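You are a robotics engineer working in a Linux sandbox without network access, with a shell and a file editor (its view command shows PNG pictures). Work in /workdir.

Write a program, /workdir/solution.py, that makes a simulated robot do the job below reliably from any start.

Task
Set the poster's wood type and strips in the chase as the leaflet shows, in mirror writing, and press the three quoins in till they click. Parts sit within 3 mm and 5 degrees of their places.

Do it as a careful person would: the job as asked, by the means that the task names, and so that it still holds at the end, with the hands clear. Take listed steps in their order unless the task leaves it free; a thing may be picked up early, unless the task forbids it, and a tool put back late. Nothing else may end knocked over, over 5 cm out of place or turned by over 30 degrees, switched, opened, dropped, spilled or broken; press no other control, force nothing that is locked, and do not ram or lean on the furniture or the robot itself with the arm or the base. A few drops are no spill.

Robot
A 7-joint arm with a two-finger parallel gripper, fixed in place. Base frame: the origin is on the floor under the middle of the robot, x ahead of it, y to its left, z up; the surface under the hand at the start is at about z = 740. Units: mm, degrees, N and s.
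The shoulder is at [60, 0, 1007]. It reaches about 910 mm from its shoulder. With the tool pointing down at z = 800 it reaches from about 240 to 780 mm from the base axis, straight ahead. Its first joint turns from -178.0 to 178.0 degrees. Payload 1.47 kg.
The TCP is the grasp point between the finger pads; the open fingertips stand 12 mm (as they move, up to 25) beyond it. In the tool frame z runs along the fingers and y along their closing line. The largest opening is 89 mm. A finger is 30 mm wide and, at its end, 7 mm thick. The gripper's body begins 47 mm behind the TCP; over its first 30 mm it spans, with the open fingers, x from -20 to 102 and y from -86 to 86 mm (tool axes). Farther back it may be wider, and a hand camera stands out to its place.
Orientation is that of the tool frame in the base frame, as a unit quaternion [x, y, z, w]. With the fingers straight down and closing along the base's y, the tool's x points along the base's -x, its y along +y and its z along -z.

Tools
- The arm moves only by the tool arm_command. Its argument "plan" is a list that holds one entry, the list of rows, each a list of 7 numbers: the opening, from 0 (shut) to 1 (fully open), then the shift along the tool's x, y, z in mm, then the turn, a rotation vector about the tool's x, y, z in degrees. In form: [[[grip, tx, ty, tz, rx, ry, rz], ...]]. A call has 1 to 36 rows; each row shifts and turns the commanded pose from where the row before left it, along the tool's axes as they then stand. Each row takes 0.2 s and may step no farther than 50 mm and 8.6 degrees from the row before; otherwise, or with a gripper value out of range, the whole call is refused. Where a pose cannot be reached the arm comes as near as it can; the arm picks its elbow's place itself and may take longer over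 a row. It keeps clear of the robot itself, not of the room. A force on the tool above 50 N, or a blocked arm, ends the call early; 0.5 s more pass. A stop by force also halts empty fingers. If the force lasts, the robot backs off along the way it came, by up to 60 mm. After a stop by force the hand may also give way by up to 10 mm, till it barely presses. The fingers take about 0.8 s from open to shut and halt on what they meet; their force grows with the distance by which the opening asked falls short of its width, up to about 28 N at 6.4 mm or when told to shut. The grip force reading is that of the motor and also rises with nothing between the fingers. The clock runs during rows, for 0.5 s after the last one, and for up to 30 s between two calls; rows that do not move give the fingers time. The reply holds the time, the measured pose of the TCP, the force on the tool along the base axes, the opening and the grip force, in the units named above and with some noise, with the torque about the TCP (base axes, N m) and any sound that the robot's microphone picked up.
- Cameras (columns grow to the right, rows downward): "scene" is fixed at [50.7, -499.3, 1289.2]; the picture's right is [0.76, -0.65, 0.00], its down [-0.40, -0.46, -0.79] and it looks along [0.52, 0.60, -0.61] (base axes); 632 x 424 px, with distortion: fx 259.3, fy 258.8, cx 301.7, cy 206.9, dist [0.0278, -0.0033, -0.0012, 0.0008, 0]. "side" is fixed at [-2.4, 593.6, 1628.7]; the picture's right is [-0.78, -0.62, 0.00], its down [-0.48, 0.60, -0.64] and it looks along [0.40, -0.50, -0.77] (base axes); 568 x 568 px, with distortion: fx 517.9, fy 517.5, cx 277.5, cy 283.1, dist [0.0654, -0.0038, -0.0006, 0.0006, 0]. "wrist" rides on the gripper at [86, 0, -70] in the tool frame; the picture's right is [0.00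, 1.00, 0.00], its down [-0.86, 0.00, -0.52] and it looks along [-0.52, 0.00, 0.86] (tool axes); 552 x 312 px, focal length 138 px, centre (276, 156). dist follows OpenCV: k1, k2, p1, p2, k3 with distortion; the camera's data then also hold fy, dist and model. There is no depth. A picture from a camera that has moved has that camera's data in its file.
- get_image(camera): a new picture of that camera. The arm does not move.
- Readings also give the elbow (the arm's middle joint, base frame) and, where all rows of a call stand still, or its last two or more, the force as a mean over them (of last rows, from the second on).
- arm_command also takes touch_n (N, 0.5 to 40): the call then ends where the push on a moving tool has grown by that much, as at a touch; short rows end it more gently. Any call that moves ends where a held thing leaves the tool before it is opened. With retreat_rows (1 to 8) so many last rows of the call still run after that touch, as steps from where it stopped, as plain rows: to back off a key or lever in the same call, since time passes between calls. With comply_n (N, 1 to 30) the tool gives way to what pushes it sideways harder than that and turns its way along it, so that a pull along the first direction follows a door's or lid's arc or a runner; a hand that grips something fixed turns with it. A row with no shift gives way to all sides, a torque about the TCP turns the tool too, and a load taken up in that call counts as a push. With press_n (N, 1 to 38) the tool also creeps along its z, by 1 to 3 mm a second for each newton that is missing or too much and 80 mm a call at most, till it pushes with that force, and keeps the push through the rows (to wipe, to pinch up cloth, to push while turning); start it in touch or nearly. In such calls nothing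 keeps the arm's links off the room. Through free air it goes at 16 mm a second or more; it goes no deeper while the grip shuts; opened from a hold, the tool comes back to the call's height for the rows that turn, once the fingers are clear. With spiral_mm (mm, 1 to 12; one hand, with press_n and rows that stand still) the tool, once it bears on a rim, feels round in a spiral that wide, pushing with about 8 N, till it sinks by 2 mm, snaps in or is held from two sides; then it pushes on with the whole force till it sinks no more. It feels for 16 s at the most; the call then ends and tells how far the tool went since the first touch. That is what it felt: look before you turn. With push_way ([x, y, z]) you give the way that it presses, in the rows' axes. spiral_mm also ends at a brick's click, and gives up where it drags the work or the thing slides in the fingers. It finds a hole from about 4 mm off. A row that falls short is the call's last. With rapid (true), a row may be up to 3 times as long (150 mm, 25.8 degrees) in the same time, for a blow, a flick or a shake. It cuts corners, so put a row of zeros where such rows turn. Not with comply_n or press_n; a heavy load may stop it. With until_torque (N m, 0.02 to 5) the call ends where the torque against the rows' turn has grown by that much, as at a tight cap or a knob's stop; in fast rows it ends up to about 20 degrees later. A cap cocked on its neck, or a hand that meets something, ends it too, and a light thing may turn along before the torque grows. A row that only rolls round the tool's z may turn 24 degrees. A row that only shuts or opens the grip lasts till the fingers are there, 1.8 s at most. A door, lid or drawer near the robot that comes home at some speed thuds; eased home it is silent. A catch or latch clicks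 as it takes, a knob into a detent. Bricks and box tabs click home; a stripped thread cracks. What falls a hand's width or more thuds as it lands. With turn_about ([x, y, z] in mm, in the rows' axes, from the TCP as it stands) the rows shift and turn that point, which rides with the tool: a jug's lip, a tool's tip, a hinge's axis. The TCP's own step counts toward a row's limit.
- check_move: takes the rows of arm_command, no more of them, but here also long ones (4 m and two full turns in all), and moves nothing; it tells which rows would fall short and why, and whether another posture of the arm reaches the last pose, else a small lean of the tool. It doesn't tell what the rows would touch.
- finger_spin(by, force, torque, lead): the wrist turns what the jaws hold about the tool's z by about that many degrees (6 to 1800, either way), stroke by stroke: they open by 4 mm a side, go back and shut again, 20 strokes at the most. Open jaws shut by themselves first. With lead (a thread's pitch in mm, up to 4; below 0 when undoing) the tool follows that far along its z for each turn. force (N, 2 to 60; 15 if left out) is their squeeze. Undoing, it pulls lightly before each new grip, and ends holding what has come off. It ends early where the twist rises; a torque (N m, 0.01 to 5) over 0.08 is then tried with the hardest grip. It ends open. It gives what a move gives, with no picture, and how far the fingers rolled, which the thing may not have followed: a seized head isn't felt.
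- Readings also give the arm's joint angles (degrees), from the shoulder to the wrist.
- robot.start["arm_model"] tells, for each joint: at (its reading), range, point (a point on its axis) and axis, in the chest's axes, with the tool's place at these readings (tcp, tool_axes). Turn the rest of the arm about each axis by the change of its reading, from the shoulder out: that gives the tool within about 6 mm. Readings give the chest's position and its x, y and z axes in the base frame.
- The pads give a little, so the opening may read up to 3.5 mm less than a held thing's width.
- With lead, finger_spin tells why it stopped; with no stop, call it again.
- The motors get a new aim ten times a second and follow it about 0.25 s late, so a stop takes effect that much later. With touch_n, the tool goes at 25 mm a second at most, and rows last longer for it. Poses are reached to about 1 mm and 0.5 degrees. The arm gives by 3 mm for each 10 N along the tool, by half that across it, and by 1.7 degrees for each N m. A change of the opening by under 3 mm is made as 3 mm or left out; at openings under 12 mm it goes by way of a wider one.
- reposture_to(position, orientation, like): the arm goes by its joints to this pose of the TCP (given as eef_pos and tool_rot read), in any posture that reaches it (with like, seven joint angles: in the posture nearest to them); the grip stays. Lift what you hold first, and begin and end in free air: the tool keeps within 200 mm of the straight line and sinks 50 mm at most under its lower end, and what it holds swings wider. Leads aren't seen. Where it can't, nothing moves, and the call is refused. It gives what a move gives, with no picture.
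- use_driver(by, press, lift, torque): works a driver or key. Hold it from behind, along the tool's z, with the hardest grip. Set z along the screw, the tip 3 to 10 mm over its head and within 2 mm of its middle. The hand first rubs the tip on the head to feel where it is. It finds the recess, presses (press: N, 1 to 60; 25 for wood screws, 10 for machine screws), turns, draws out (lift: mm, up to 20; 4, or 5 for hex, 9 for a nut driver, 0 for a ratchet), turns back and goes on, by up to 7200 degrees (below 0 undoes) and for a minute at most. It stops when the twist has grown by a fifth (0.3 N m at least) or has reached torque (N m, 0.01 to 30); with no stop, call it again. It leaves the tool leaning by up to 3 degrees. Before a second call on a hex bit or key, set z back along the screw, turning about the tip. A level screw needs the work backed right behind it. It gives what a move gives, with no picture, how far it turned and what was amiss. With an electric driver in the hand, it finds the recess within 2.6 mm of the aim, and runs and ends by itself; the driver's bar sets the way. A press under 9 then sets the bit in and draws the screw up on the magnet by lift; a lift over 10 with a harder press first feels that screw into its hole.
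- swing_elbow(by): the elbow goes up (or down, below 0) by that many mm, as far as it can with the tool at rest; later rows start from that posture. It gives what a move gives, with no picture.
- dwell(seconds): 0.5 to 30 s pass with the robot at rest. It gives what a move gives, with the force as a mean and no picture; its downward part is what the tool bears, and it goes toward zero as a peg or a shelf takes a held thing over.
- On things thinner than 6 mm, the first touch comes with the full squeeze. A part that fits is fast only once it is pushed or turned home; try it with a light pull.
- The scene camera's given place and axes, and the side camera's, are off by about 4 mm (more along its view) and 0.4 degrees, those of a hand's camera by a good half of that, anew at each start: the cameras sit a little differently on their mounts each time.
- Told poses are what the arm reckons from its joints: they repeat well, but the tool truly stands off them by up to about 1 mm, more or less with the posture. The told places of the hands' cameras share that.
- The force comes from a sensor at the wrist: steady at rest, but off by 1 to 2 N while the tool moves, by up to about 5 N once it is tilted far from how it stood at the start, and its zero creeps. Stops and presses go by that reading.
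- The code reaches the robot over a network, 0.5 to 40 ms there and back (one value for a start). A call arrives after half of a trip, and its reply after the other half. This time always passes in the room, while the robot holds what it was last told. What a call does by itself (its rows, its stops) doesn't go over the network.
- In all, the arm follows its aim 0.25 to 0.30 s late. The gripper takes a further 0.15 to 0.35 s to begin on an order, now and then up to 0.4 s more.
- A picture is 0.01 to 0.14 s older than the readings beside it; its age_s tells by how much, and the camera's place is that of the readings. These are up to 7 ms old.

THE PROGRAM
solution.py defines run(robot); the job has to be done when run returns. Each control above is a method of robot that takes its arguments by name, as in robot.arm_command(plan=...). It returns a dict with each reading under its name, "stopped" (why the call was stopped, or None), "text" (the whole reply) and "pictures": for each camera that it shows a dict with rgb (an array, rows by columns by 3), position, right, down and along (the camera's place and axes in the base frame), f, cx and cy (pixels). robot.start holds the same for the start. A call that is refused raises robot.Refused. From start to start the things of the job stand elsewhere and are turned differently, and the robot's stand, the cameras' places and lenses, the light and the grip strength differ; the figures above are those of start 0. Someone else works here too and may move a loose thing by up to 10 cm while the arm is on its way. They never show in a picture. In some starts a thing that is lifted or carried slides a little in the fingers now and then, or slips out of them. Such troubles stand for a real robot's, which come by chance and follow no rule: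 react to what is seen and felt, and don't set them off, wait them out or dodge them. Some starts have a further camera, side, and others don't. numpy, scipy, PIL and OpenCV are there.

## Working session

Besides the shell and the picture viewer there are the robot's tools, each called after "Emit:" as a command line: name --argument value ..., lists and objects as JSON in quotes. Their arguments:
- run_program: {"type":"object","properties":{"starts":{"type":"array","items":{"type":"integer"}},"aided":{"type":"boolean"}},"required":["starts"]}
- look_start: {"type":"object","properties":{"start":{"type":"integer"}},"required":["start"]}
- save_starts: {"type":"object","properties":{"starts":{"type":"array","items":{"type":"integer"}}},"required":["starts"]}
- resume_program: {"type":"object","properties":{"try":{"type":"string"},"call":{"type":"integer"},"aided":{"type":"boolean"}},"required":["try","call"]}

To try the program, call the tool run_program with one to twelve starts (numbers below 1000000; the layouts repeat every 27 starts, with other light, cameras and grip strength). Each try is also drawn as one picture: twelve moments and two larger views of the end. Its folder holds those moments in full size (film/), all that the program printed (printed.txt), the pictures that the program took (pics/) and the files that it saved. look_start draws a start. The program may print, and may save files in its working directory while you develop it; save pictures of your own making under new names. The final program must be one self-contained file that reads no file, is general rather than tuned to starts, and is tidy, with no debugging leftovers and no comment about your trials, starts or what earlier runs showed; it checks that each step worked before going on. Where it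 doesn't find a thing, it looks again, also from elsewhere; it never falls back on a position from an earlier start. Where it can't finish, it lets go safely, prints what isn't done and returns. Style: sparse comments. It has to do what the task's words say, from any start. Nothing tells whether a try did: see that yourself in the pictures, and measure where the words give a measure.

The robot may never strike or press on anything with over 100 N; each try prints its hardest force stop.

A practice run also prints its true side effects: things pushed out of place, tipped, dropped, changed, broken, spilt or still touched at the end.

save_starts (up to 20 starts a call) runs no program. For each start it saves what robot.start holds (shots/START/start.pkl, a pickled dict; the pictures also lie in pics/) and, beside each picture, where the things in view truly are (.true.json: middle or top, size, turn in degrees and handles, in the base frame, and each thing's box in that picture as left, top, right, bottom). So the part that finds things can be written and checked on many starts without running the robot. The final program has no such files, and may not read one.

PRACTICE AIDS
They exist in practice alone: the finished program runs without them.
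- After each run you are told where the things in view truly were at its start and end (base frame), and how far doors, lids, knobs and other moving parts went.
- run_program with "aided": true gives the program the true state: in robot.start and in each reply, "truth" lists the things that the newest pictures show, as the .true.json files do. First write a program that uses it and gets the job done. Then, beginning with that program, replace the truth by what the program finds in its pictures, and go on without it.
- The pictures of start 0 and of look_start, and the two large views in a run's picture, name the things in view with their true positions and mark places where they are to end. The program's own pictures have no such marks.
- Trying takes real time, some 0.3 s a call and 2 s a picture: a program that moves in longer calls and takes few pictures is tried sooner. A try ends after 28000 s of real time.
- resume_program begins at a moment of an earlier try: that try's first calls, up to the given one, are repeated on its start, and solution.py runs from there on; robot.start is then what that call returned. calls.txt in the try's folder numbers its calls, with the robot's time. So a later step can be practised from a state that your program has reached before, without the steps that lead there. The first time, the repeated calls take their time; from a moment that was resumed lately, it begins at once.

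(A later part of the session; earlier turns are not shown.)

```bash
cd /workdir && cat src/g_job.py
```

```text
class Job(Bench):
    """Sets the forme."""

    def grips(self, part, turns, lean=(0, 0), alone=False):
        """Grips that leave the part's neighbours alone, the deepest and most comfortable first."""
        others = [] if alone else [other for other in self.obstacles(part) if other.gap_to(part.body(8)).min() < 60]
        for depth, (shift, spare) in product((DEEP, MEDIUM, SHALLOW), STANCES[part.bumps:]):
            for turn in sorted(turns, key=lambda t: abs(wrap(part.place[3] + t - azimuth(part.place)))):
                grip = Grip(part.kind, turn, shift * part.kind.size[0], lean, spare, depth)
                if self.is_free(grip.pose(part.place), grip.opening) and grip.has_room(part.place, others):
                    yield grip

    def direct_grip(self, part, slot):
        """A grip with which the part can go straight to its slot, and the slot's half turn for it."""
        for grip in self.grips(part, (0, 180)):
            poses = {flip: grip.pose(compose(self.chase, slot.place + [0, 0, 0, flip]))
                     for flip in range(0, 360, part.kind.period)}
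            to_end = slot.is_narrow * (part.kind.size[0] / 2 + BEYOND_LINE) * np.r_[unit(self.chase[3]), 0, 0, 0, 0]
            flips = [flip for flip, pose in poses.items()
                     if self.is_free(pose, grip.opening) and self.is_free(pose + to_end, grip.opening)]
            if flips:
                return grip, min(flips, key=lambda flip: abs(poses[flip][3] - azimuth(poses[flip])))
        return None, 0

    def any_grip(self, part, alone=False, leans=LEANS):
        """A grip that may lean, and as a last resort stand askew."""
        turns = np.arange(0, 360, 180 if part.kind.size[0] > 60 else 90)
        for skew, lean in product((0, 15, -15, 30, -30) if part.kind.is_type else (0,), leans):
            if any(in_reach(Grip(part.kind, turn, shift * part.kind.size[0], lean).pose(part.place))
                   for turn in turns + skew for shift in (-0.2, 0.2)):
                for grip in self.grips(part, turns + skew, lean, alone):
                    return grip
        return None

    def resting_places(self, part, grip):
        """Flat, empty spots among the parts from which the part can go straight to its slot."""
        cell = 3.0
        slot = next(slot for slot in self.slots[self.done:] if slot.kind is part.kind)
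        points = grid([*self.chase[:2], self.table + 4, 0], 480, 480, cell)
        rough = []
        for view in self.views:
            colours, valid = view.ortho(points)
            light = cv2.blur(np.log(colours + 20), (2, 2))
            rough.append(np.where(valid, cv2.morphologyEx(light, cv2.MORPH_GRADIENT, np.ones((3, 3))).max(2), 9))
        spots = points[::4, ::4].reshape(-1, 3)
        allowed = self.area.find_simplex(spots[:, :2]) >= 0
        allowed &= np.linalg.norm(spots[:, :2] - SHOULDER[:2], axis=1) < 690
        size, options = part.kind.size[:2] + 30, []
        for yaw in range(0, 180, 15):
            footprint = np.uint8(paint(turned([rectangle(*size)], yaw), size.max() * 0.7, size.max() * 0.7, cell) > 0.5)
            scores = np.min([cv2.dilate(np.float32(r), footprint) for r in rough], 0)[::4, ::4].ravel()
            options += [(score, *spot, yaw + flip) for score, spot in zip(scores[allowed], spots[allowed])
                        for flip in (0, 180) if score < 0.16 + 0.05 * self.crowding]
        others = self.obstacles(part) + self.uneven
        for score, *place in sorted(options):
            there = Part(part.kind, place)
            if ((slot is self.slots[self.done] or not self.in_chase(there.place)) and self.is_free(grip.pose(there.place))
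                    and all(other.gap_to(there.body()).min() > max(23 - 4 * self.crowding, 10) for other in others)
                    and grip.has_room(there.place, others) and self.direct_grip(there, slot)[0]):
                log("  rest", there.place, round(score, 2))
                others.append(there)
                yield there.place

    def pick(self, part, grip):
        arm, pose = self.arm, grip.pose(part.place)
        arm.opening = grip.opening
        above = raised(pose, pose[2] + max(self.table + 32 - grip.lowest(pose), 12))
        self.travel(above)
        stopped = not arm.move(pose, step=4, touch_n=4)
        if arm.pose[2] < pose[2] + max(grip.depth - grip.least_depth - 1.5, 1.5):
            if stopped:
                log("  RIM", arm.pose[2] - pose[2])
                arm.move(raised(arm.pose, arm.pose[2] + 1))
            arm.set_opening(0, 1)
            log("  grip", grip.turn, grip.shift, grip.lean, grip.spare, grip.depth, "w", arm.width, arm.measured() - pose)
            if grip.holds(arm.width):
                grip.shift += (arm.measured() - pose)[:2] @ unit(pose[3])
                grip.depth -= arm.pose[2] - pose[2]
                corners = attitude(pose).inv().apply(part.corners() - arm.pose[:3])
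                self.held = SimpleNamespace(part=part, grip=grip, corners=corners)
                self.move(raised(arm.pose, pose[2] + 36), step=12)
                return
            log("  MISSED")
            arm.set_opening(max(arm.width + 4, grip.opening))
        else:  # dev
            log("  TOUCHED", grip.turn, grip.shift, grip.lean, grip.spare, grip.depth, arm.pose - pose)
        part.bumps += 1
        arm.move(above)
        raise Lost(part)

    def let_go(self, spare):
        self.held = None
        self.arm.set_opening(self.arm.width + spare, 1)
        self.arm.move(raised(self.arm.pose, self.arm.pose[2] + 22), step=12)

    def empty_hand(self):
        """Set down on the spot whatever is still between the fingers, and lift the hand clear."""
        arm = self.arm
        if self.held and arm.width > 3:
            arm.move(raised(arm.pose, self.table + finger_length(arm.width) + 6), step=3, touch_n=3)
            self.let_go(8)
        self.held = None
        arm.move(raised(arm.pose, max(arm.pose[2], self.table + TRAVEL)), step=12)

    def put_down(self, places):
        """Set the held part down at the first of the places where nothing is in the way."""
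        part, grip = self.held.part, self.held.grip
        for place in places:
            pose = grip.pose(place)
            pose[5] /= 2
            self.travel(raised(pose, pose[2] + 28))
            if self.move(raised(pose, pose[2] + 6), step=4, touch_n=3):
                self.move(raised(pose, pose[2] - 8), step=1.2, touch_n=2.5)
            log("  down", self.arm.pose - pose)
            if self.arm.pose[2] < pose[2] + 5:
                break
            self.uneven.append(Part(part.kind, place))
        part.place, part.bumps = place.copy(), 0
        self.let_go(10)

    def relocate(self, part, grip):
        """Move a part to where it is easy to take; with no such spot, look at the table again."""
        places = self.resting_places(part, grip)
        first = next(places, None)
        if first is None:
            self.crowding += 1
            return self.survey()
        self.pick(part, grip)
        self.put_down(chain([first], islice(places, 2), [part.place]))

    def hook_pose(self, part):
        """A pose with the fingertips on the floor behind a strip's long side, or None."""
        heading = azimuth(part.place) + wrap(part.place[3] + 90 - azimuth(part.place), 180)
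        for pitch in (35, 45, 55) if part.kind.size[0] > 100 else ():
            behind = part.kind.size[1] / 2 + (part.kind.top - 3) * np.tan(np.radians(pitch)) + 5
            pose = make_pose(part.place[:3] + [*(behind * unit(heading)), 3], heading, pitch)
            pose[:3] -= attitude(pose).apply([-15, 0, finger_length(40)])
            if self.is_free(pose, 40):
                return pose
        return None

    def draw_nearer(self, part):
        """Pull in a strip that lies crosswise and too far out to be gripped."""
        arm, pose = self.arm, self.hook_pose(part)
        way, begin = np.r_[-unit(pose[3]), 0, 0, 0, 0], part.place.copy()
        for pull in range(20, 121, 10):
            part.place = begin + pull * way[:4]
            if self.any_grip(part, alone=True):
                break
        arm.opening = 40
        self.travel(raised(pose, pose[2] + 30))
        if arm.move(pose, step=3, touch_n=3) or arm.pose[2] < pose[2] + 5:
            arm.move(raised(arm.pose, max(arm.pose[2], pose[2]) + 1) + (pull + 20) * way, step=4, touch_n=4)
        log("  DRAWN", pull, arm.pose - pose)
        part.place = begin + max((arm.pose - pose) @ way - 5, 0) * way[:4]
        arm.move(arm.pose - 4 * way, raised(arm.pose - 4 * way, pose[2] + 30), step=10)

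    def drag_ways(self, part):
        """Level shifts that neither tip the part nor run it into anything, the most promising first."""
        kind, others, options = part.kind, self.obstacles(part), []

        def clearance(place):
            body = Part(kind, place).body()
            return min(leaflet_gap(self.leaflet, body), *(other.gap_to(body).min() for other in others))

        for length, angle in product((30, 50, 70), range(0, 360, 30)):
            way = np.r_[length * unit(part.place[3] + angle), 0, 0]
            there = Part(kind, part.place + way)
            if ((kind, angle) not in self.drags and np.all(np.abs(unit(angle)) * (1.4 * kind.top - 8) < kind.size[:2])
                    and all(clearance(part.place + t * way) > min(clearance(part.place) - 1, 8) for t in (0.3, 0.6, 1))):
                ring = there.ring()
                bare = greyness(self.close, ring[part.gap_to(ring) > 12]) > 0.85
                easy = bare and self.any_grip(there, leans=[lean for lean in LEANS if lean[1] == 0]) is not None
                options.append((not easy, not bare, length, angle, way))
        return [option[3:] for option in sorted(options)]

    def drag_pose(self, part, way):
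        """A pose with the shut fingertips' lowest corner on the part's top, free all along a way, or None."""
        top = part.place[:3] + [*(-4 * unit(bearing(way))), part.kind.top]
        for (pitch, roll), turn in product(TILTS, sorted(range(-150, 151, 30), key=abs)):
            pose = make_pose(top, azimuth(top) + turn, pitch, roll)
            tips = attitude(pose).apply(np.c_[rectangle(30, 14), np.full(4, finger_length(0))])
            pose[:3] -= tips[tips[:, 2] < tips[:, 2].min() + 1].mean(0)
            if all(self.is_free(pose + [*(t * way), 0, 0], 0) for t in (0, 0.5, 1)):
                return pose
        return None

    def drag(self, part):
        """Slide a part that cannot be gripped where it lies, with the fingertips on its top."""
        arm = self.arm
        for angle, way in self.drag_ways(part):
            pose = self.drag_pose(part, way)
            if pose is not None:
                self.drags.add((part.kind, angle))
                arm.opening = 0
                self.travel(raised(pose, pose[2] + 12))
                if not arm.move(raised(pose, pose[2] - 5), step=1.2, touch_n=2.5):
                    pressing = raised(arm.pose, arm.pose[2] - 2)
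                    log("  DRAG", way, pose, arm.pose - pose, arm.force)
                    arm.move(pressing)
                    log("  pressing", arm.force)
                    arm.move(pressing + [*way, 0, 0], step=4, touch_n=7)
                    log("  dragged", arm.pose - pressing, arm.force)
                    part.place[:2] += (arm.pose - pressing)[:2]
                arm.move(raised(arm.pose, pose[2] + 20), step=8)
                return
        raise Lost(part)

    def make_way(self, part):
        """Deal with a part that cannot go straight to its slot."""
        grip = self.any_grip(part)
        if grip:
            return self.relocate(part, grip)
        part.bumps = 0
        if not self.any_grip(part, alone=True) and self.hook_pose(part) is not None:
            return self.draw_nearer(part)
        gaps = {other: other.gap_to(part.body()).min() for other in self.loose if other is not part}
        for other in sorted(gaps, key=gaps.get):
            if gaps[other] < 26 and self.any_grip(other):
                log("  NEIGHBOUR", other.kind.name, gaps[other])
                self.inspect(other, self.any_grip(other).pose(other.place))
                grip = self.any_grip(other)
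                if grip:
                    return self.relocate(other, grip)
        return self.drag(part)

    def feel_towards(self, direction, distance, force):
        """Creep on till something resists, then ease off till the part bears no side load."""
        arm, way = self.arm, np.r_[unit(self.chase[3] + direction), 0, 0, 0, 0]
        f0, p0 = arm.force, arm.measured()  # dev
        if self.move(arm.pose + distance * way, step=0.5, touch_n=force):
            log("  NOFEEL")
            return
        touch = arm.measured()
        f1 = arm.force  # dev
        for _ in range(4):
            self.move(arm.pose - 0.6 * way)
            if (touch - arm.measured()) @ way > 0.4:
                break
        log("  feel", np.array([(touch - p0) @ way - distance + 10, (f1 - f0) @ way[:3], (arm.force - f0) @ way[:3], (touch - arm.measured()) @ way]), _ + 1)

    def take_by_top(self, slot, pose_at):
        """Let the part down near its slot and take it anew by its top edges. How far short it stands, or None."""
        arm, grip, size = self.arm, self.held.grip, slot.kind.size
        for short in [BEYOND_LINE - 15 + END_HOLD] if slot.is_narrow else np.array([8, 16]) + max(15 - size[0] / 2, 0):
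            above, low = (pose_at(short, slot.aside, tips) for tips in (OVER_FORME, slot.rest + size[2] - SHALLOW))
            self.move(above, step=8)
            self.move(low, step=3, touch_n=3)
            if arm.pose[2] < low[2] + SHALLOW:
                log("  stage", arm.pose[2] - low[2], arm.width)
                arm.set_opening(grip.width + 5, 1)
                arm.move(low, step=2, touch_n=3)
                grip.depth = SHALLOW
                if slot.is_narrow:
                    grip.shift = np.copysign(size[0] / 2 + 15 - END_HOLD, unit(low[3]) @ unit(self.chase[3]))
                    arm.move(above, step=8)
                    arm.opening = grip.width + 12
                    arm.move(pose_at(short, slot.aside, OVER_FORME), pose_at(short, slot.aside, size[2] + 6), step=25)
                    arm.move(pose_at(short, slot.aside, size[2] - SHALLOW), step=2, touch_n=3)
                arm.set_opening(0, 1)
                return short
            log("  BUMP", arm.pose[2] - low[2])
            self.move(raised(arm.pose, above[2]), step=5)
        return None

    def slide_home(self, slot, pose_at):
        """Slide the part against its neighbours. How far short of its slot it ends, or None."""
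        arm, short = self.arm, self.take_by_top(slot, pose_at)
        if short is None:
            return None
        if slot.is_narrow:
            low = slot.kind.size[2] - SHALLOW + 0.8
            self.move(pose_at(short, slot.aside, low), pose_at(short, 6, low), step=3, touch_n=4)
            self.feel_towards(slot.across, 16, 2.0)
            return short
        low = slot.kind.size[2] - SHALLOW + 9
        lift = max(CHASE_DEPTH + slot.beside + 1.2 - low, 0)
        self.move(pose_at(short, slot.aside, low), pose_at(short, 12, low), pose_at(6, 12, low), step=4, touch_n=4)
        self.feel_towards(slot.along, 16, 2.0)
        lifted = raised(arm.pose, arm.pose[2] + lift)
        self.move(lifted, lifted + [*(6 * unit(self.chase[3] + slot.across)), 0, 0, 0, 0], step=3, touch_n=4)
        self.feel_towards(slot.across, 16, 3.0 if lift else 2.0)
        return 0

    def seat_quoin(self, slot, pose_at):
        """Lower a quoin between wall and forme, as far as the fingers can go. None if it does not go in."""
        arm, clicks = self.arm, self.arm.clicks
        entered = CHASE_DEPTH + slot.kind.size[2] - self.held.grip.depth - 2.5
        for aside in (0, 1.3, -1.3, 2.5, -2.5):
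            above = pose_at(0, aside, OVER_FORME - 4)
            self.move(above, step=5)
            self.move(pose_at(0, aside, CHASE_DEPTH + 1.2), step=1.5, touch_n=5)
            log("  quoin", aside, arm.pose[2] - pose_at(0, 0, 0)[2], arm.force)
            if arm.pose[2] < pose_at(0, aside, entered)[2]:
                slot.clicked = arm.clicks > clicks
                return 0
            log("  RETRY")
            self.move(raised(arm.pose, above[2]), step=5)
        return None

    def insert(self, part, grip, slot, flip):
        """Carry a part to its slot. False if it had to be put down elsewhere."""
        def pose_at(short, aside, tips):
            offset = -short * unit(slot.along) - aside * unit(slot.across)
            return grip.pose(compose(self.chase, slot.place + [*offset, tips - slot.kind.size[2] + grip.depth, flip]))

        self.pick(part, grip)
        self.look_at_chase(lambda: pose_at(0, 0, OVER_FORME) if slot.is_quoin else pose_at(8, slot.aside, OVER_FORME))
        log_hand(self)
        short = (self.seat_quoin if slot.is_quoin else self.slide_home)(slot, pose_at)
        if short is not None:
            part.place = compose(self.chase, slot.place + [*(-short * unit(slot.along)), 0, flip])
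            self.let_go(7)
            return True
        self.confirm_chase(self.chase)
        self.put_down(chain(islice(self.resting_places(part, grip), 2), [part.place]))
        return False

    def offset_of(self, view, slot, guess):
        """How far a part lies from its slot (right, towards the head, turn); None if it is not there."""
        expected = compose(self.chase, slot.place + [*guess[:2], 0, guess[2]])
        sightings = scan(view, slot.kind, expected[:2], 16, expected[2], self.lenient) if slot.kind.is_type else []
        fits = [fit([view], slot.outlines, start, (9, 5, 3, 2) if slot.is_strip else (3, 2, 2))
                for start in [expected] + [seen.place for seen in sightings]]
        place, _, share = max(fits, key=lambda result: result[2])
        least = 0.7 if slot.kind.is_type and not sightings else 0.45
        offset = slot.offset(self.chase, place)
        log("  set", slot.kind.name, offset, round(share, 2))
        return offset if share > least and abs(offset[2]) < 25 else None

    def check_slot(self, slot, guess):
        """The offset of the part in a slot, from a second view if the first does not show it."""
        for heights, shift in (((80, 95), 0), ((110, 125), 25)):
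            spot = slot.place[:2] - shift * unit(slot.across)
            view = self.look_at_chase(lambda: self.handiest(
                [self.over_chase(*spot, height, slot.place[3] + turn) for height in heights for turn in (0, 180)]))
            offset = self.offset_of(view, slot, guess)
            if offset is not None:
                return offset
            log("  UNSEEN")
        return None

    def nudge(self, slot, offset, direction):
        """Push a part up to its neighbours, or a quoin to the middle of its place, with the shut fingertips."""
        arm, way = self.arm, unit(direction)
        part = Part(slot.kind, slot.place + [*offset[:2], 0, offset[2]])
        rear = ((part.corners() - part.place[:3])[:, :2] @ -way).max()
        spot, height, beyond = part.place[:2] - (rear + 10.5) * way, 1.2, 0.5
        if not slot.is_quoin:
            spot -= (direction == slot.along) * max(16 - slot.kind.size[1] / 2, 0) * unit(slot.across)
            room = np.array([-LEFT, HEAD]) - 9 - 8 * np.abs(way[::-1])
            spot, height, beyond = np.clip(spot, -room, room), slot.kind.size[2] - CHASE_DEPTH - SHALLOW, 10
        pose = self.handiest([self.over_chase(*spot, height + finger_length(0), direction + turn) for turn in (90, -90)])
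        arm.opening = 0
        self.travel(raised(pose, pose[2] + 18))
        log("  NUDGE", direction)
        if arm.move(pose, step=3, touch_n=3) or (arm.pose[2] < pose[2] + 2 and arm.move(raised(pose, arm.pose[2] + 1))):
            self.feel_towards(direction, 3 - offset[:2] @ way + beyond, 3.0)
        arm.move(raised(arm.pose, pose[2] + 20), step=8)

    def settle(self, part, slot):
        """Check a part in its slot, and push it up to its neighbours if it stands off."""
        offset = slot.offset(self.chase, part.place)
        for nudges_left in range(5, -1, -1):
            offset = self.check_slot(slot, offset)
            if offset is None:
                return False
            part.place = compose(self.chase, slot.place + [*offset[:2], 0, offset[2]])
            if slot.is_quoin:
                return np.abs(offset).max() < 4
            # The parts that follow close small gaps, except along the side strips.
            gaps = {90: -offset[1], 180: offset[0]}
            gaps[slot.across] += abs(np.radians(offset[2])) * slot.kind.size[0] / 2 - 3.2
            gaps[slot.along] -= 2.3 if slot.along == 90 else 4.0
            direction = max(gaps, key=gaps.get)
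            if slot.is_narrow and offset[1] > 4:
                raise Trouble(f"the {slot.kind.name} does not stand upright against the line")
            if gaps[direction] < (0 if nudges_left else 2):
                return abs(offset[2]) < 12
            if nudges_left:
                self.nudge(slot, offset, direction)
                offset *= [1, 0.2, 0.3] if direction == 90 else [0.2, 1, 0.3]
        return False

    def choose(self, slot):
        """The loose part to take for a slot: one that lies in the chase, else the easiest."""
        for attempt in range(5):
            choices = [part for part in self.loose if part.kind is slot.kind]
            if choices:
                return min(choices, key=lambda part: (
                    not self.in_chase(part.place), self.direct_grip(part, slot)[0] is None, -part.score))
            if attempt == 2:
                self.lenient, self.mirages = True, []
            if attempt < 4:
                self.survey(thorough=attempt % 2 == 1)
        raise Trouble(f"the {slot.kind.name} was not found")

    def bring(self, part, slot):
        """One step towards having the part in its slot; True once it is there."""
        grip = self.direct_grip(part, slot)[0] or self.any_grip(part, alone=True)
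        pose = self.hook_pose(part) if grip is None else grip.pose(part.place)
        log(slot.kind.name, part.place)
        self.inspect(part, pose)
        if part.kind is not slot.kind:
            return False
        on_floor = slot.is_strip or part.place[2] < self.chase[2] - CHASE_DEPTH + 1
        if on_floor and np.abs(slot.offset(self.chase, part.place)).max() < 25 and self.settle(part, slot):
            return True
        grip, flip = self.direct_grip(part, slot)
        if grip:
            return self.insert(part, grip, slot, flip) and self.settle(part, slot)
        self.make_way(part)
        return False

    def fill(self, slot):
        losses = self.crowding = 0
        for _ in range(16):
            part = self.choose(slot)
            try:
                if self.bring(part, slot):
                    self.loose = [other for other in self.loose if other is not part]
                    return
            except Lost as lost:
                log("  LOST", lost.part.kind.name)
                self.empty_hand()
                self.search(lost.part)
                losses += 1
                self.lenient |= losses >= 6
                if losses % 3 == 0:
                    self.survey(thorough=losses % 2 == 1)
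        raise Trouble(f"the {slot.kind.name} could not be set")

    def press(self, slot, highest):
        """Push on a quoin till it clicks, giving way to side loads, unless it stands too high to be seated."""
        arm, clicks = self.arm, self.arm.clicks
        top = compose(self.chase, slot.place + [0, 0, slot.kind.top + finger_length(0), 0])
        pose = self.handiest([make_pose(top[:3], top[3] + turn) for turn in (0, 180)])
        arm.opening = 0
        self.travel(raised(pose, pose[2] + 12))
        unloaded = arm.force
        arm.move(raised(pose, pose[2] - 3), step=1.5, touch_n=3)
        touch = arm.pose[2] - pose[2]  # dev
        if arm.pose[2] < pose[2] + highest:
            while arm.clicks == clicks and arm.force[2] - unloaded[2] < 40 and arm.pose[2] > pose[2] - 22:
                arm.move(arm.pose + [*(0.25 * (arm.force - unloaded)[:2]), -1.5, 0, 0, 0], step=1)
        log("  press", touch, arm.clicks > clicks, arm.force - unloaded, arm.pose - pose)
        arm.move(raised(arm.pose, pose[2] + 8), raised(pose, pose[2] + 15), step=6)
        slot.clicked = arm.clicks > clicks

    def lock_up(self):
        for highest, slot in product((3, 3, 3, 9), self.slots):
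            if slot.is_quoin and not slot.clicked:
                offset = self.check_slot(slot, np.zeros(3))
                self.press(slot, highest)
                if not slot.clicked and offset is not None:
                    self.nudge(slot, offset, slot.along + 180 * (offset[:2] @ unit(slot.along) > 0))

    def faults(self):
        """What a last look shows to be amiss with the type and the quoins."""
        view = self.confirm_chase(self.chase)
        if view is None:
            return ["the chase could not be checked"]
        offsets = {slot: self.offset_of(view, slot, np.zeros(3)) for slot in self.slots if slot.kind.is_type}
        return [f"the {slot.kind.name} is not seen in its place" for slot, offset in offsets.items()
                if offset is None or np.any(np.abs(offset - [1.3, -0.7, 0]) > (5, 5, 10))]

    def work(self):
        self.calibrate()
        self.survey()
        if sum(part.score > 0.72 for part in self.loose) < len(self.slots):
            self.survey(thorough=True)
        frame = to_world(self.chase, np.c_[rectangle(*CHASE_SIZE), np.zeros(4)])
        self.area = Delaunay([part.place[:2] for part in self.loose] + list(frame[:, :2]))
        for slot in self.slots:
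            self.fill(slot)
            self.done += 1
        self.lock_up()
        return self.faults()

    def undone(self):
        left = [f"not set: {slot.kind.name}" for slot in self.slots[self.done:]]
        return left + [f"not clicked in: {slot.kind.name}" for slot in self.slots if slot.is_quoin and not slot.clicked]


def run(robot):
    job = Job(robot)
    try:
        faults = job.work()
    except Exception as trouble:
        log("FAIL", traceback.format_exc())
        faults = [f"stopped: {trouble}"]
        job.empty_hand()
    print("; ".join(faults + job.undone()) or "The forme is set and the three quoins have clicked.")
```

```bash
cd /workdir && cat src/e_plan.py src/f_bench.py
```

```text
FRAME = np.array([[x, y, 1] for x in np.linspace(-1, 1, 5) for y in np.linspace(-1, 1, 7) if 1 in (abs(x), abs(y))])
WRIST_POINTS = np.array([[*(52 * unit(angle)), z] for z in range(-320, -100, 24) for angle in range(0, 360, 30)])
# A finger's section: distance from its pad, and from its tip.
FINGER = [(0, 0), (7, 0), (0, 9), (7, 9), (14.5, 9), (0, 22), (7, 22), (14.5, 22)]
LEANS = sorted(((pitch, roll) for pitch in range(-15, 51, 5) for roll in range(-12, 13, 4)),
               key=lambda lean: abs(lean[0]) + 3 * abs(lean[1]))
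TILTS = sorted(product(range(-12, 49, 12), range(-48, 49, 12)), key=np.linalg.norm)
# Where to grip, as a share of the part's length, and how much wider than the part to open.
STANCES = [(0, 10), (0, 5), (0.2, 10), (-0.2, 10), (0.2, 5), (-0.2, 5)]
# How far down a part's sides the fingertips reach: deep to carry it, shallow to set it between its neighbours.
DEEP, MEDIUM, SHALLOW = 13.5, 9.0, 4.8
# A narrow strip is slid home by the last bit of its end, with the fingers' middle this far beyond the line of type.
END_HOLD, BEYOND_LINE = 12.0, 20.3
# Heights: of the fingertips over the chase's floor before a part is lowered, and of the TCP over the table on its way.
OVER_FORME, TRAVEL = 45.0, 80.0


def hand_points(opening):
    """Points on the fingers, their knuckles, the gripper's body, the camera and the wrist, in the tool frame."""
    half, knuckle = opening / 2, 76 + opening / 9
    sections = [(0, 15, half + 8, finger_length(opening)), (0, 18, half + 18, 0), (0, 20, half + 32, -24),
                (0, 20, knuckle, -47), (0, 20, knuckle, -72), (0, 38, 58, -80), (-10, 52, 55, -103), (-10, 52, 55, -145),
                (86, 18, 18, -50), (86, 18, 18, -70), (80, 24, 18, -92), (60, 20, 12, -115)]
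    return np.vstack([WRIST_POINTS] + [FRAME * size + [x, 0, 0] for x, *size in sections])


def in_reach(pose):
    if abs(pose[3] - azimuth(pose)) > 167:
        return False
    fingers = attitude(pose).apply([0, 0, 1])
    wrist = pose[:3] - WRIST * fingers - SHOULDER
    along = wrist @ fingers
    across = np.linalg.norm(wrist - along * fingers)
    return np.hypot(across - 76, along) < 641 and across > 200


def leaflet_gap(leaflet, points):
    x, y, z = np.moveaxis(to_local(leaflet, points), -1, 0)
    front = (z * LEAFLET_LEAN - x) / np.hypot(1, LEAFLET_LEAN)
    return np.max([front, np.abs(y) - LEAFLET_WIDTH / 2, z - LEAFLET_HEIGHT, x - 200], 0).min()


def camera_pose(point, heading, pitch):
    """The pose that brings the wrist camera to a point."""
    return make_pose(point - attitude([0, 0, 0, heading, pitch, 0]).apply(CAMERA), heading, pitch)


class Grip:
    """How the fingers stand on a part: turn from its x, shift along the pads, lean, spare opening and depth."""

    def __init__(self, kind, turn, shift=0.0, lean=(0, 0), spare=10.0, depth=SHALLOW):
        self.kind, self.turn, self.shift, self.lean, self.spare = kind, turn, shift, lean, spare
        self.width = kind.size[0 if abs(wrap(turn, 180)) > 45 else 1]
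        self.span = np.abs(unit(turn + 90)) @ kind.size[:2]
        self.opening = self.span + spare
        self.fingers = np.array([[x, side * (self.opening / 2 + y), finger_length(self.opening) - z]
                                 for x in np.linspace(-15, 15, 7) for y, z in FINGER for side in (-1, 1)])
        self.depth = 0.0
        deepest = self.lowest(self.pose(np.zeros(4))) - 1.5
        self.least_depth = min(SHALLOW if lean == (0, 0) and turn % 180 == 0 else 6.5, deepest)
        self.depth = np.clip(depth, self.least_depth, deepest)

    def pose(self, place):
        heading = place[3] + self.turn
        pose = make_pose([*(place[:2] + self.shift * unit(heading)), place[2] + self.kind.size[2] - self.depth],
                         heading, *self.lean)
        pose[:3] -= attitude(pose).apply([0, 0, finger_length(self.width)])
        return pose

    def lowest(self, pose):
        return tool_points(pose, self.fingers)[:, 2].min()

    def has_room(self, place, others):
        points = tool_points(self.pose(place), self.fingers)
        return not any(np.any((other.gap_to(points) < 1.5) & (points[:, 2] < other.place[2] + other.kind.top + 1.5))
                       for other in others)

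    def holds(self, opening):
        return self.width - 4 < opening < self.span + (2.5 if self.lean[1] == 0 else 7)


class Trouble(Exception):
    """The job cannot go on."""


class Lost(Exception):
    """A part is not where it was expected, or has left the fingers."""

    def __init__(self, part):
        self.part = part


class Bench:
    """Moves over the table and keeps track of what lies on it."""

    def __init__(self, robot):
        self.robot, self.arm = robot, Arm(robot)
        self.mount, self.camera_offsets = np.zeros(6), []
        self.table = TABLE
        self.chase = self.leaflet = self.area = None
        self.slots, self.done = forme(), 0
        self.loose, self.mirages, self.drags = [], [], set()
        self.views, self.close = [], []
        self.held = None
        self.lenient = False
        self.uneven, self.crowding = [], 0

    def move(self, *goals, **options):
        arrived = self.arm.move(*goals, **options)
        if self.held and not self.held.grip.holds(self.arm.width):
            log("  SLIP", self.arm.width, self.arm.pose)
            self.held.part.place[:3] = *self.arm.pose[:2], self.table + 4
            raise Lost(self.held.part)
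        return arrived

    def is_free(self, pose, opening=OPEN):
        if not in_reach(pose):
            return False
        points = np.vstack([hand_points(opening), *([self.held.corners] if self.held else [])])
        return self.leaflet is None or leaflet_gap(self.leaflet, tool_points(pose, points)) > 6

    def handiest(self, poses):
        return min(poses, key=lambda pose: (not self.is_free(pose), abs(pose[3] - self.arm.pose[3])))

    def route(self, goal):
        """Stops on a way to the goal that leads above the parts and round the leaflet."""
        start, end = (raised(pose, max(pose[2], self.table + TRAVEL)) for pose in (self.arm.pose, goal))
        opening = self.arm.width if self.held else self.arm.opening
        away = np.r_[-unit(0 if self.leaflet is None else self.leaflet[3]), 0, 0, 0, 0]
        routes = [[start, start + first * away, end + last * away, end] for first, last in sorted(
            ((a, b) for a in range(0, 301, 50) for b in range(0, 301, 50)), key=sum)]

        def blocked(route):
            return sum(not self.is_free(a + (b - a) * t, opening) for a, b in zip(route, route[1:])
                       for t in np.linspace(0, 1, int(np.linalg.norm(b - a) / 20) + 2))

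        route = next((route for route in routes if not blocked(route)), None) or min(routes, key=blocked)
        stops = [self.arm.pose, *route, goal]
        return [b for a, b in zip(stops, stops[1:]) if (a != b).any()] + [goal]

    def straighten(self):
        """Bring the arm back into its plain posture, well away from everything."""
        angle = azimuth(self.arm.pose)
        self.move(*self.route(make_pose([*(SHOULDER[:2] + 450 * unit(angle)), self.table + 190], angle)))
        self.arm.untwist()

    def travel(self, goal):
        for _ in range(3):
            if self.move(*self.route(goal)):
                return
            log("  HALTED", self.arm.reading["stopped"], self.arm.pose, goal)
            self.move(raised(self.arm.pose, self.arm.pose[2] + 30), step=10)
            self.straighten()
        raise Trouble("the arm was stopped on its way")

    def look_from(self, pose):
        if not self.held:
            self.arm.opening = OPEN
            if self.arm.twist > 55:
                self.straighten()
        self.travel(pose)
        if not self.held and self.arm.width < OPEN - 3:
            self.arm.set_opening(OPEN)
        picture = self.robot.get_image(camera="wrist")["pictures"]["wrist"]
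        # The camera's told place and the tool's differ by a steady offset; go by the tool's.
        self.camera_offsets.append(picture["position"] - tool_points(self.arm.measured(), CAMERA))
        return View(picture, picture["position"] - np.mean(self.camera_offsets, 0), self.arm.width, self.mount)

    def overlook(self, point, height=250):
        """A view from above a point, or a slanting one where the hand cannot get there."""
        angle = azimuth(point)
        poses = (camera_pose([*(point[:2] - back * unit(angle)), self.table + height], angle, np.clip(23 + back / 5, 0, 35))
                 for back in sorted(range(-160, 201, 40), key=lambda back: abs(back - 1)))
        pose = next(filter(self.is_free, poses), None)
        return None if pose is None else self.look_from(pose)

    def over_chase(self, x, y, z, heading):
        return make_pose(to_world(self.chase, [x, y, z]), self.chase[3] + heading)

    def in_chase(self, place):
        return self.chase is not None and np.all(np.abs(to_local(self.chase, place[:3])[:2]) < (-LEFT, HEAD))

    def confirm_chase(self, guess):
        """Look for the chase from above a guess. Returns the view if it is there."""
        view = self.overlook(guess[:2] - 50 * unit(azimuth(guess)), 270)
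        place = None if view is None else spot_chase(view, self.table)[1]
        if place is not None:
            place, _, share = fit([view], CHASE_EDGES, place, (7, 5, 3, 2), free=(0, 1, 2, 3))
            if share > 0.35:
                self.chase = np.array([*place[:2], self.table + CHASE_HEIGHT, place[3]])
                return view
        return None

    def find_chase(self):
        high = []
        for angles, radius in (((5, 45), 360), ((25, -30, 80), 420)):
            for angle in angles:
                point = [*(SHOULDER[:2] + radius * unit(angle)), self.table + 390]
                high.append(self.look_from(camera_pose(point, angle, 34)))
            for _, place in sorted((spot_chase(view, self.table) for view in high), key=lambda s: -s[0])[:2]:
                if place is not None:
                    self.find_leaflet(high, place)
                    if self.confirm_chase(place):
                        return high
        raise Trouble("the chase was not found")

    def find_leaflet(self, views, chase):
        self.leaflet = max((spot_leaflet(view, chase) for view in views), key=lambda s: s[0])[1]
        if self.leaflet is None:
            raise Trouble("the leaflet was not found")

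    def feel_floor(self):
        """Take the table's height from two touches of the chase's floor. False if they do not agree."""
        arm, heights = self.arm, []
        arm.opening = 18
        for x in (-25, 25):
            above = make_pose(to_world(self.chase, [x, 10, finger_length(18) + 12]), azimuth(self.chase))
            self.travel(above)
            if not arm.move(raised(above, above[2] - 22), step=2, touch_n=3):
                arm.move(raised(arm.pose, arm.pose[2] + 7))
            if not arm.move(raised(arm.pose, arm.pose[2] - 17), step=0.5, touch_n=2.5):
                heights.append(arm.pose[2] - finger_length(18))
        arm.move(raised(arm.pose, arm.pose[2] + 30))
        log("floor", np.array(heights))
        if len(heights) < 2 or np.ptp(heights) > 2:
            return False
        self.chase[2] = np.mean(heights) + CHASE_DEPTH
        self.table = self.chase[2] - CHASE_HEIGHT
        return True

    def circle_chase(self):
        """Views of the chase from several sides and heights; none if it has been moved meanwhile."""
        before, views = self.chase, []
        for turn, side, height in ((0, 55, 85), (-130, 0, 110), (0, -55, 120), (130, 0, 90)):
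            point = before[:2] + side * unit(self.leaflet[3] + 90)
            pose = make_pose([*point, before[2] + height], azimuth(point) + turn)
            if self.is_free(pose):
                views.append(self.look_from(pose))
        overview = self.confirm_chase(before)
        log("moved", self.chase - before)
        return [overview] + views if overview and np.linalg.norm(wrap(self.chase - before)) < 6 else []

    def calibrate(self):
        """Find the chase and the leaflet, and how the camera really sits on the hand."""
        for _ in range(4):
            self.table = TABLE
            high = self.find_chase()
            views = self.feel_floor() and self.circle_chase()
            if not views:
                log("  RECALIBRATE")
                continue
            chase, mount, _ = fit(views[:1], CHASE_EDGES, self.chase, (4, 3), mount=self.mount)
            chase, mount, share = fit(views, CHASE_EDGES, chase, (7, 5, 4, 3, 2, 2), mount=mount)
            log("chase", chase, mount, share, "offset", np.mean(self.camera_offsets, 0))
            if share > 0.38:
                self.chase, self.mount = chase, mount
                for view in high:
                    view.set_mount(mount)
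                self.find_leaflet(high, chase)
                log("leaflet", self.leaflet)
                return
        raise Trouble("the chase could not be measured")

    def look_at_chase(self, choose_pose):
        """A close view, in which the chase is measured anew."""
        for least in (0.42, 0.3, 0.2):
            view = self.look_from(choose_pose())
            stayed = fit([view], CHASE_EDGES, self.chase, (4, 3, 2), trust=3)
            moved = fit([view], CHASE_EDGES, self.chase, (9, 5, 3, 2))
            log("  SHIFTED", moved[0] - self.chase, stayed[2], moved[2]) if moved[2] > stayed[2] + 0.15 else None
            place, _, share = moved if moved[2] > stayed[2] + 0.15 else stayed
            if share > least:
                self.chase = place
                return view
            log("  RECHASE", share)
            self.confirm_chase(self.chase)
        raise Trouble("the chase is no longer in sight")

    def set_parts(self):
        return [Part(slot.kind, compose(self.chase, slot.place)) for slot in self.slots[:self.done]]

    def obstacles(self, part):
        return [other for other in self.loose + self.set_parts() + walls(self.chase) if other is not part]

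    def wanted(self):
        return [slot.kind for slot in self.slots[self.done:]]

    def note_parts(self, view, centre, radius, kinds, floor):
        """Add what a view shows to the loose parts, and keep the best sightings of each kind."""
        in_place = self.set_parts() + walls(self.chase)
        found = [part for kind in dict.fromkeys(kinds) for part in scan(view, kind, centre, radius, floor, self.lenient)
                 if leaflet_gap(self.leaflet, part.place[:3] + [0, 0, kind.top]) > 14
                 and not any(part.overlaps(other) for other in in_place)
                 and not any(part.overlaps(other) for other in self.mirages if other.kind is kind)]
        self.loose = distinct(self.loose + found, self.wanted())

    def survey(self, thorough=False):
        """Look over the table for the parts that are still wanted."""
        spots = [(220, -310), (90, -300), (-40, -300), (-170, -300), (-150, 0), (-150, 300), (-20, 300), (100, 300), (220, 290)]
        if thorough:
            side = [(180, 420), (60, 190), (20, 420), (-90, 190), (-130, 410), (-210, 200)]
            spots = [(x, -y) for x, y in side] + [(-40, 0)] + side[::-1]
        spots = to_world([*self.chase[:3], self.leaflet[3]], np.c_[spots, np.zeros(len(spots))])
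        self.views = []
        for spot in spots[::1 if azimuth(self.arm.pose) < azimuth(self.chase) else -1]:
            view = self.overlook(spot)
            if view:
                self.views.append(view)
                self.note_parts(view, spot[:2], 250, self.wanted(), self.table + 4)
        self.leaflet = centre_leaflet(self.views, self.leaflet)
        log_survey(self)

    def count(self, kind):
        return sum(part.kind is kind for part in self.loose)

    def search(self, part):
        """Look afresh round the place where a part was last, and then on top of the forme."""
        self.loose = [other for other in self.loose if other is not part]
        centre, known, views = part.place[:2], self.count(part.kind), []
        for inward in (50, -40, 140):
            view = self.count(part.kind) == known and self.overlook(centre - inward * unit(azimuth(centre)), 235)
            if view:
                views.append(view)
                self.note_parts(view, centre, 170, self.wanted(), self.table + 4)
        if self.count(part.kind) == known:
            for view in views:
                self.note_parts(view, self.chase[:2], 130, [part.kind], self.chase[2] + 5)
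        for other in self.loose:
            if other.kind is part.kind and other.overlaps(part):
                other.bumps = part.bumps
        log("  SEARCH", len(views), [(o.place, round(o.score, 2)) for o in self.loose if o.kind is part.kind])

    def floor_under(self, views, kind, place):
        """The chase's floor, a wooden tray's or the grey table, going by the colour round the part."""
        if self.in_chase(place):
            return self.chase[2] - CHASE_DEPTH
        return self.table + (0 if greyness(views, Part(kind, place).ring()) > 0.4 else 4)

    def measure(self, views, part):
        """The part's place by its edges in two views, and the share of them that agree."""
        aloft, _, share_aloft = fit(views, part.kind.outlines, part.place, (4, 3, 2), free=(0, 1, 2, 3))
        floor = self.floor_under(views, part.kind, aloft)
        log("  z", part.kind.name, round(aloft[2] - floor, 1), round(floor - self.table), round(share_aloft, 2)) if abs(aloft[2] - floor) > 2 else None
        begin = aloft if abs(aloft[2] - floor) < 4.5 else part.place
        place, _, share = fit(views, part.kind.outlines, [*begin[:2], floor, begin[3]], (3, 2))
        if aloft[2] > floor + 4.5 and share_aloft > share + 0.15 and part.bumps % 2 == 0:
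            return aloft, share_aloft
        return place, share

    def close_views(self, part, pose):
        """Two views of a part, if possible with the hand turned as for a pose."""
        back, angle = 22 if part.kind.size[0] > 100 else 62, azimuth(part.place)
        poses = [] if pose is None else [pose + [*(-aside * unit(pose[3])), up, 0, 0, 0] for aside, up in (
            (0, 58), (back, 36), (back / 2, 36), (50, 70), (-25, 90), (80, 90), (0, 95))]
        poses += [camera_pose(part.place[:3] + [*(-away * unit(angle + turn)), 175], angle, 35)
                  for away in (40, 80, 120) for turn in (-40, 40)]
        poses = sorted(filter(self.is_free, poses), key=lambda p: not would_see(p, part.corners(part.kind.top, 7)))
        return [self.look_from(pose) for pose in poses[:2]]

    def recognise(self, views, kind, part):
        """A part of this kind where some part was noted, if both its looks and its edges agree."""
        near = part.place
        sightings = [seen for view in views for seen in scan(view, kind, near[:2], 16, near[2], self.lenient)]
        if not sightings:
            return None
        seen = max(sightings, key=lambda p: p.score)
        seen.bumps = part.bumps
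        place, share = self.measure(views, seen)
        log("  seen", kind.name, place, round(seen.score, 2), round(share, 2), place - near)
        least = max(0.55, (2.0 if self.lenient else 2.2) - 2 * seen.score)
        return Part(kind, place, seen.score + 0.1) if share > least else None

    def inspect(self, part, pose):
        """Make sure what a part is, and measure it and its nearest neighbours."""
        views = self.close = self.close_views(part, pose)
        near = distinct(filter(None, (self.recognise(views, kind, part) for kind in dict.fromkeys(self.wanted()))))
        near = [seen for seen in near if not any(seen.overlaps(other) for other in self.set_parts())]
        if not near:
            self.mirages.append(Part(part.kind, part.place))
            raise Lost(part)
        seen = max(near, key=lambda p: (p.kind is part.kind, p.overlaps(part)))
        if seen.kind is not part.kind:
            log("  RIVAL", seen.kind.name)
            self.mirages.append(Part(part.kind, part.place))
        seen.place[3] = part.place[3] + wrap(seen.place[3] - part.place[3], seen.kind.period)
        part.kind, part.place, part.score = seen.kind, seen.place, seen.score
        self.loose = [other for other in self.loose if other is part or not other.overlaps(part)]
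        for other in self.loose:
            if other is not part and other.gap_to(part.body()).min() < 26:
                place, share = self.measure(views, other)
                if share > 0.6 and np.linalg.norm(place[:3] - other.place[:3]) < 8:
                    other.place = place
```

```bash
cd /workdir && cat src/a_arm.py src/b_view.py
```

```text
from itertools import chain, islice, product
from types import SimpleNamespace

import cv2
import numpy as np
from scipy.ndimage import gaussian_filter, map_coordinates
from scipy.optimize import least_squares
from scipy.spatial import Delaunay
from scipy.spatial.distance import cdist
from scipy.spatial.transform import Rotation

SHOULDER = np.array([60.0, 0.0, 1007.0])
CAMERA = np.array([85.7, 0.0, -70.3])
WRIST = 269.0
OPEN = 88.8
TABLE = 740.0


def unit(angle):
    return np.array([np.cos(np.radians(angle)), np.sin(np.radians(angle))])


def wrap(angle, period=360):
    return (angle + period / 2) % period - period / 2


def bearing(vector):
    return np.degrees(np.arctan2(vector[1], vector[0]))


def azimuth(point):
    return bearing(np.asarray(point[:2]) - SHOULDER[:2])


def attitude(pose):
    """Tool rotation of a pose (x, y, z, heading of the camera side, pitch, roll)."""
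    return Rotation.from_euler("ZYX", [pose[3], -pose[4], 180 + pose[5]], degrees=True)


def make_pose(point, heading, pitch=0.0, roll=0.0):
    middle = azimuth(point)
    return np.array([*point, middle + wrap(heading - middle), pitch, roll], float)


def raised(pose, z):
    return np.array([pose[0], pose[1], z, *pose[3:]])


def tool_points(pose, points):
    return pose[:3] + attitude(pose).apply(points)


def finger_length(opening):
    """How far the fingertips stand beyond the TCP."""
    return np.interp(opening, [0, 8, 18, 27, 36, 44, 53, 71, 89],
                     [24.6, 25.3, 25.6, 25.4, 24.8, 24.0, 22.5, 18.9, 12.5])


class Arm:
    def __init__(self, robot):
        self.robot = robot
        self.reading = robot.start
        self.opening = self.width
        self.pose = self.measured()
        self.clicks = 0

    @property
    def width(self):
        return self.reading["gripper_width"]

    @property
    def force(self):
        return np.array(self.reading["wrist_force"])

    def measured(self):
        point = self.reading["eef_pos"]
        heading, pitch, roll = Rotation.from_quat(self.reading["tool_rot"]).as_euler("ZYX", degrees=True)
        near = azimuth(point) - self.reading["joint angles"][6]
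        return np.array([*point, near + wrap(heading - near), -pitch, wrap(roll - 180)])

    def rows(self, poses):
        rows, last = [], self.pose
        for pose in poses:
            back = attitude(last).inv()
            turn = (back * attitude(pose)).as_rotvec(degrees=True)
            rows.append([min(self.opening / OPEN, 1.0), *back.apply(pose[:3] - last[:3]), *turn])
            last = pose
        return np.array(rows).tolist()

    def move(self, *goals, step=45.0, **options):
        """Go through the goals in straight lines; False if something stopped the arm."""
        poses, last = [], self.pose
        for goal in goals:
            change = goal - last
            count = max(np.linalg.norm(change[:3]) / step, np.linalg.norm(change[3:]) / 7.5, 1)
            poses += [last + change * t for t in np.linspace(0, 1, int(np.ceil(count)) + 1)[1:]]
            last = goal
        for part in np.array_split(poses, -(-len(poses) // 36)):
            self.reading = self.robot.arm_command(plan=[self.rows(part)], **options)
            self.clicks += any(word in str(self.reading.get("heard")) for word in ("snap", "click"))
            log_reading(self)
            if not self.keep_track(np.vstack([self.pose, part])):
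                return False
        return True

    def keep_track(self, path):
        """Rows count from the commanded pose, which stays where a call ended early."""
        actual, load = self.measured(), np.linalg.norm(self.force)
        lag = actual - path[-1]
        if not self.reading["stopped"] and np.linalg.norm(lag) < 8 + load / 2:
            self.pose = path[-1] + (0.15 * lag if load < 2 and np.ptp(path, axis=0).max() > 60 else 0)
            return True
        fine = np.vstack([np.linspace(a, b, 40) for a, b in zip(path, path[1:])])
        nearest = fine[np.linalg.norm(fine - actual, axis=1).argmin()]
        self.pose = nearest if np.linalg.norm(nearest - actual) < 3 else actual
        log("SHORT", lag, self.reading["text"][:600]) if not self.reading["stopped"] else None
        return False

    @property
    def twist(self):
        """How far the upper arm has wandered from its plain posture."""
        return abs(self.reading["joint angles"][2])

    def untwist(self):
        here, angle = self.reading, azimuth(self.pose)
        try:
            self.reading = self.robot.reposture_to(position=list(here["eef_pos"]), orientation=list(here["tool_rot"]),
                                                   like=[angle, 0, 0, 110, 0, 70, angle - self.pose[3]])
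        except self.robot.Refused:
            self.reading = self.robot.swing_elbow(by=250)
        log("  POSTURE", here["joint angles"], self.reading["joint angles"], self.measured() - self.pose)
        self.pose = self.measured()

    def set_opening(self, opening, rows=2):
        self.opening = opening
        self.move(*[self.pose] * rows)


MOUNT_WEIGHTS = np.array([1.0, 1.0, 0.4, 12, 12, 12])


def unobstructed(aside, below, opening):
    """Whether a pixel, counted from the picture's middle, shows the room and not the hand."""
    fingers = (below > 7) & (aside > 0.55 * opening - 6) & (aside < 0.72 * opening + 16 + 0.75 * below)
    return ~fingers & (below < 88) & (below > -154) & (aside < 273)


def would_see(pose, points):
    x, y, z = (attitude(pose).inv().apply(points - pose[:3]) - CAMERA).T
    scale = 145 / (0.86 * z - 0.52 * x)
    return unobstructed(np.abs(y) * scale, (-0.86 * x - 0.52 * z) * scale, OPEN).all()


class View:
    """A wrist picture. The mount is the camera's offset from its told place (mm, degrees)."""

    def __init__(self, picture, position, opening, mount):
        self.rgb = picture["rgb"].astype(np.float32)
        self.told = position
        self.told_axes = Rotation.from_matrix(np.transpose([picture[k] for k in ("right", "down", "along")]))
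        self.focal = picture["f"]
        self.middle = np.array([picture["cx"], picture["cy"]]) - 0.5
        self.set_mount(mount)
        rows, columns = np.indices(self.rgb.shape[:2])
        self.clear = unobstructed(np.abs(columns - self.middle[0]), rows - self.middle[1], opening)
        self.channels = {}

    def set_mount(self, mount):
        self.position = self.told + self.told_axes.apply(mount[:3])
        self.axes = (self.told_axes * Rotation.from_rotvec(mount[3:], degrees=True)).as_matrix()

    def project(self, points):
        local = (points - self.position) @ self.axes
        return self.focal * local[..., :2] / np.maximum(local[..., 2:], 1.0) + self.middle

    def sees(self, points):
        pixels = self.project(points)
        return map_coordinates(self.clear, [pixels[..., 1], pixels[..., 0]], order=0)

    def channel(self, weights):
        if weights not in self.channels:
            self.channels[weights] = gaussian_filter(self.rgb @ np.float32(weights), 0.5)
        return self.channels[weights]

    def ortho(self, points):
        """The picture's colours at a grid of points, and where they are valid."""
        pixels = self.project(points).astype(np.float32)
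        return cv2.remap(self.rgb, pixels, None, cv2.INTER_LINEAR), self.sees(points)

    def warp(self, weights, place, count, cell):
        """One channel on a level square grid of 2 * count + 1 cells around a place."""
        steps = np.array([[*unit(place[3]), 0], [*unit(place[3] + 90), 0]]) * cell
        plane = np.vstack([steps, place[:3] - self.position - count * steps.sum(0)]) @ self.axes
        lens = np.array([[self.focal, 0, self.middle[0]], [0, self.focal, self.middle[1]], [0, 0, 1]])
        return cv2.warpPerspective(self.channel(weights), lens @ plane.T, (2 * count + 1,) * 2,
                                   flags=cv2.INTER_LINEAR | cv2.WARP_INVERSE_MAP, borderMode=cv2.BORDER_REPLICATE)


def greyness(views, points):
    """The share of the points that show the grey table, not wood, in at least one view."""
    grey, seen = np.any([((rgb[..., 2] > 0.65 * rgb[..., 0]) & seen, seen)
                         for rgb, seen in (view.ortho(points[None]) for view in views)], 0)
    return grey.sum() / max(seen.sum(), 1)


def to_world(place, points):
    """Points of a thing at place (x, y, z, yaw) in the base frame."""
    return Rotation.from_euler("z", place[3], degrees=True).apply(np.reshape(points, (-1, 3))).reshape(
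        np.shape(points)) + place[:3]


def compose(frame, place):
    return np.array([*to_world(frame, place[:3]), frame[3] + place[3]])


def to_local(place, points):
    return to_world([0, 0, 0, -place[3]], np.asarray(points) - place[:3])


def grid(place, half_x, half_y, cell):
    xs, ys = (np.arange(-round(half / cell), round(half / cell) + 1) * cell for half in (half_x, half_y))
    return to_world(place, np.dstack([*np.meshgrid(xs, ys), np.zeros((len(ys), len(xs)))]))


def rectangle(length, width, x=0.0, y=0.0):
    return np.array([[-1, -1], [1, -1], [1, 1], [-1, 1]]) * [length / 2, width / 2] + [x, y]


class Outline:
    """Sample points along a counter-clockwise polygon whose inside is brighter in the given channel.

    Where the camera looks at its side wall, the edge seen lies `wall` lower (None: not used).
    """

    def __init__(self, polygon, z, weights, wall=0.0, spacing=2.0, margin=1.0):
        points, normals = [], []
        for a, b in zip(polygon, np.roll(polygon, -1, 0)):
            length = np.linalg.norm(b - a)
            along, inner = (b - a) / length, max(length - 2 * margin, 0)
            count = max(int(inner / spacing) + 1, 8 if inner > 1 and len(polygon) == 4 else 1)
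            for t in (np.arange(count) + 0.5) / count - 0.5:
                points.append([*((a + b) / 2 + along * t * inner), z])
                normals.append([along[1], -along[0], 0])
        self.points, self.normals = np.array(points), np.array(normals)
        self.weights, self.wall, self.spacing = weights, wall, spacing

    def facing(self, *directions):
        """Keep only the edges that look in the given directions."""
        keep = (self.normals[:, :2] @ np.transpose(directions)).max(1) > 0.9
        self.points, self.normals = self.points[keep], self.normals[keep]
        return self

    def search(self, view, place, reach):
        """Model points, the pixels where their edges show, the edges' normals, and how many were in sight."""
        points, normals = self.points.copy(), self.normals
        eye = to_local(place, view.position) - points
        facing = (eye * normals).sum(1) / eye[:, 2]
        points[facing > 0, 2] -= self.wall or 0
        world = to_world(place, points)
        keep = view.sees(world) & ((self.wall is not None) | (facing < 0.04))
        points, normals, world = points[keep], normals[keep], world[keep]
        pixels = view.project(world)
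        along = view.project(to_world(place, points + 0.1 * np.cross([0, 0, 1], normals))) - pixels
        across = along[:, ::-1] * [-1, 1] / np.linalg.norm(along, axis=1)[:, None]
        offsets = np.arange(-reach - 0.5, reach + 0.51, 0.5)
        line = pixels[:, None] + offsets[:, None] * across[:, None]
        image = view.channel(self.weights)
        inside, outside = (map_coordinates(image, np.moveaxis(line + s * across[:, None], 2, 0)[::-1],
                                           order=1, mode="nearest") for s in (-0.6, 0.6))
        # Pool neighbours along the same edge against grain.
        pool = (cdist(points, points) < 2.5 * self.spacing) & (normals @ normals.T > 0.9)
        drop = pool @ (inside - outside) / pool.sum(1, keepdims=True)
        best = 1 + drop[:, 1:-1].argmax(1)
        before, peak, after = (drop[np.arange(len(best)), best + k] for k in (-1, 0, 1))
        shift = offsets[best] + 0.25 * (before - after) / np.minimum(before - 2 * peak + after, -1e-6)
        good = (peak > 4) & (peak >= before) & (peak >= after)
        return points[good], (pixels + shift[:, None] * across)[good], across[good], len(points)


def fit(views, outlines, place, reaches, free=(0, 1, 3), mount=None, trust=0.05):
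    """Fit a thing's place, and the mount if given, to edges. Returns both and the share of edges that agree."""
    place, free = np.array(place, float), list(free)
    x = begin = np.r_[place[free], [] if mount is None else mount]

    def apply(x):
        place[free] = x[:len(free)]
        for view in views if mount is not None else ():
            view.set_mount(x[len(free):])

    def misses(x):
        apply(x)
        gaps = [((view.project(to_world(place, points)) - pixels) * across).sum(1)
                for view, points, pixels, across in found]
        return np.concatenate(gaps)

    def cost(x):
        gaps = misses(x)
        prior = [] if mount is None else x[len(free):] * MOUNT_WEIGHTS
        return np.r_[gaps / (1 + (gaps / 0.4) ** 2) ** 0.25, trust * (x - begin), prior]

    for reach in reaches:
        apply(x)
        found, expected = [], 0
        for view in views:
            *edges, counts = zip(*(outline.search(view, place, reach) for outline in outlines))
            found.append((view, *map(np.concatenate, edges)))
            expected += sum(counts)
        x = least_squares(cost, x, max_nfev=12).x
    agreeing = np.sum(np.abs(misses(x)) < 0.7)
    return place, x[len(free):], agreeing / max(expected, 12)
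```

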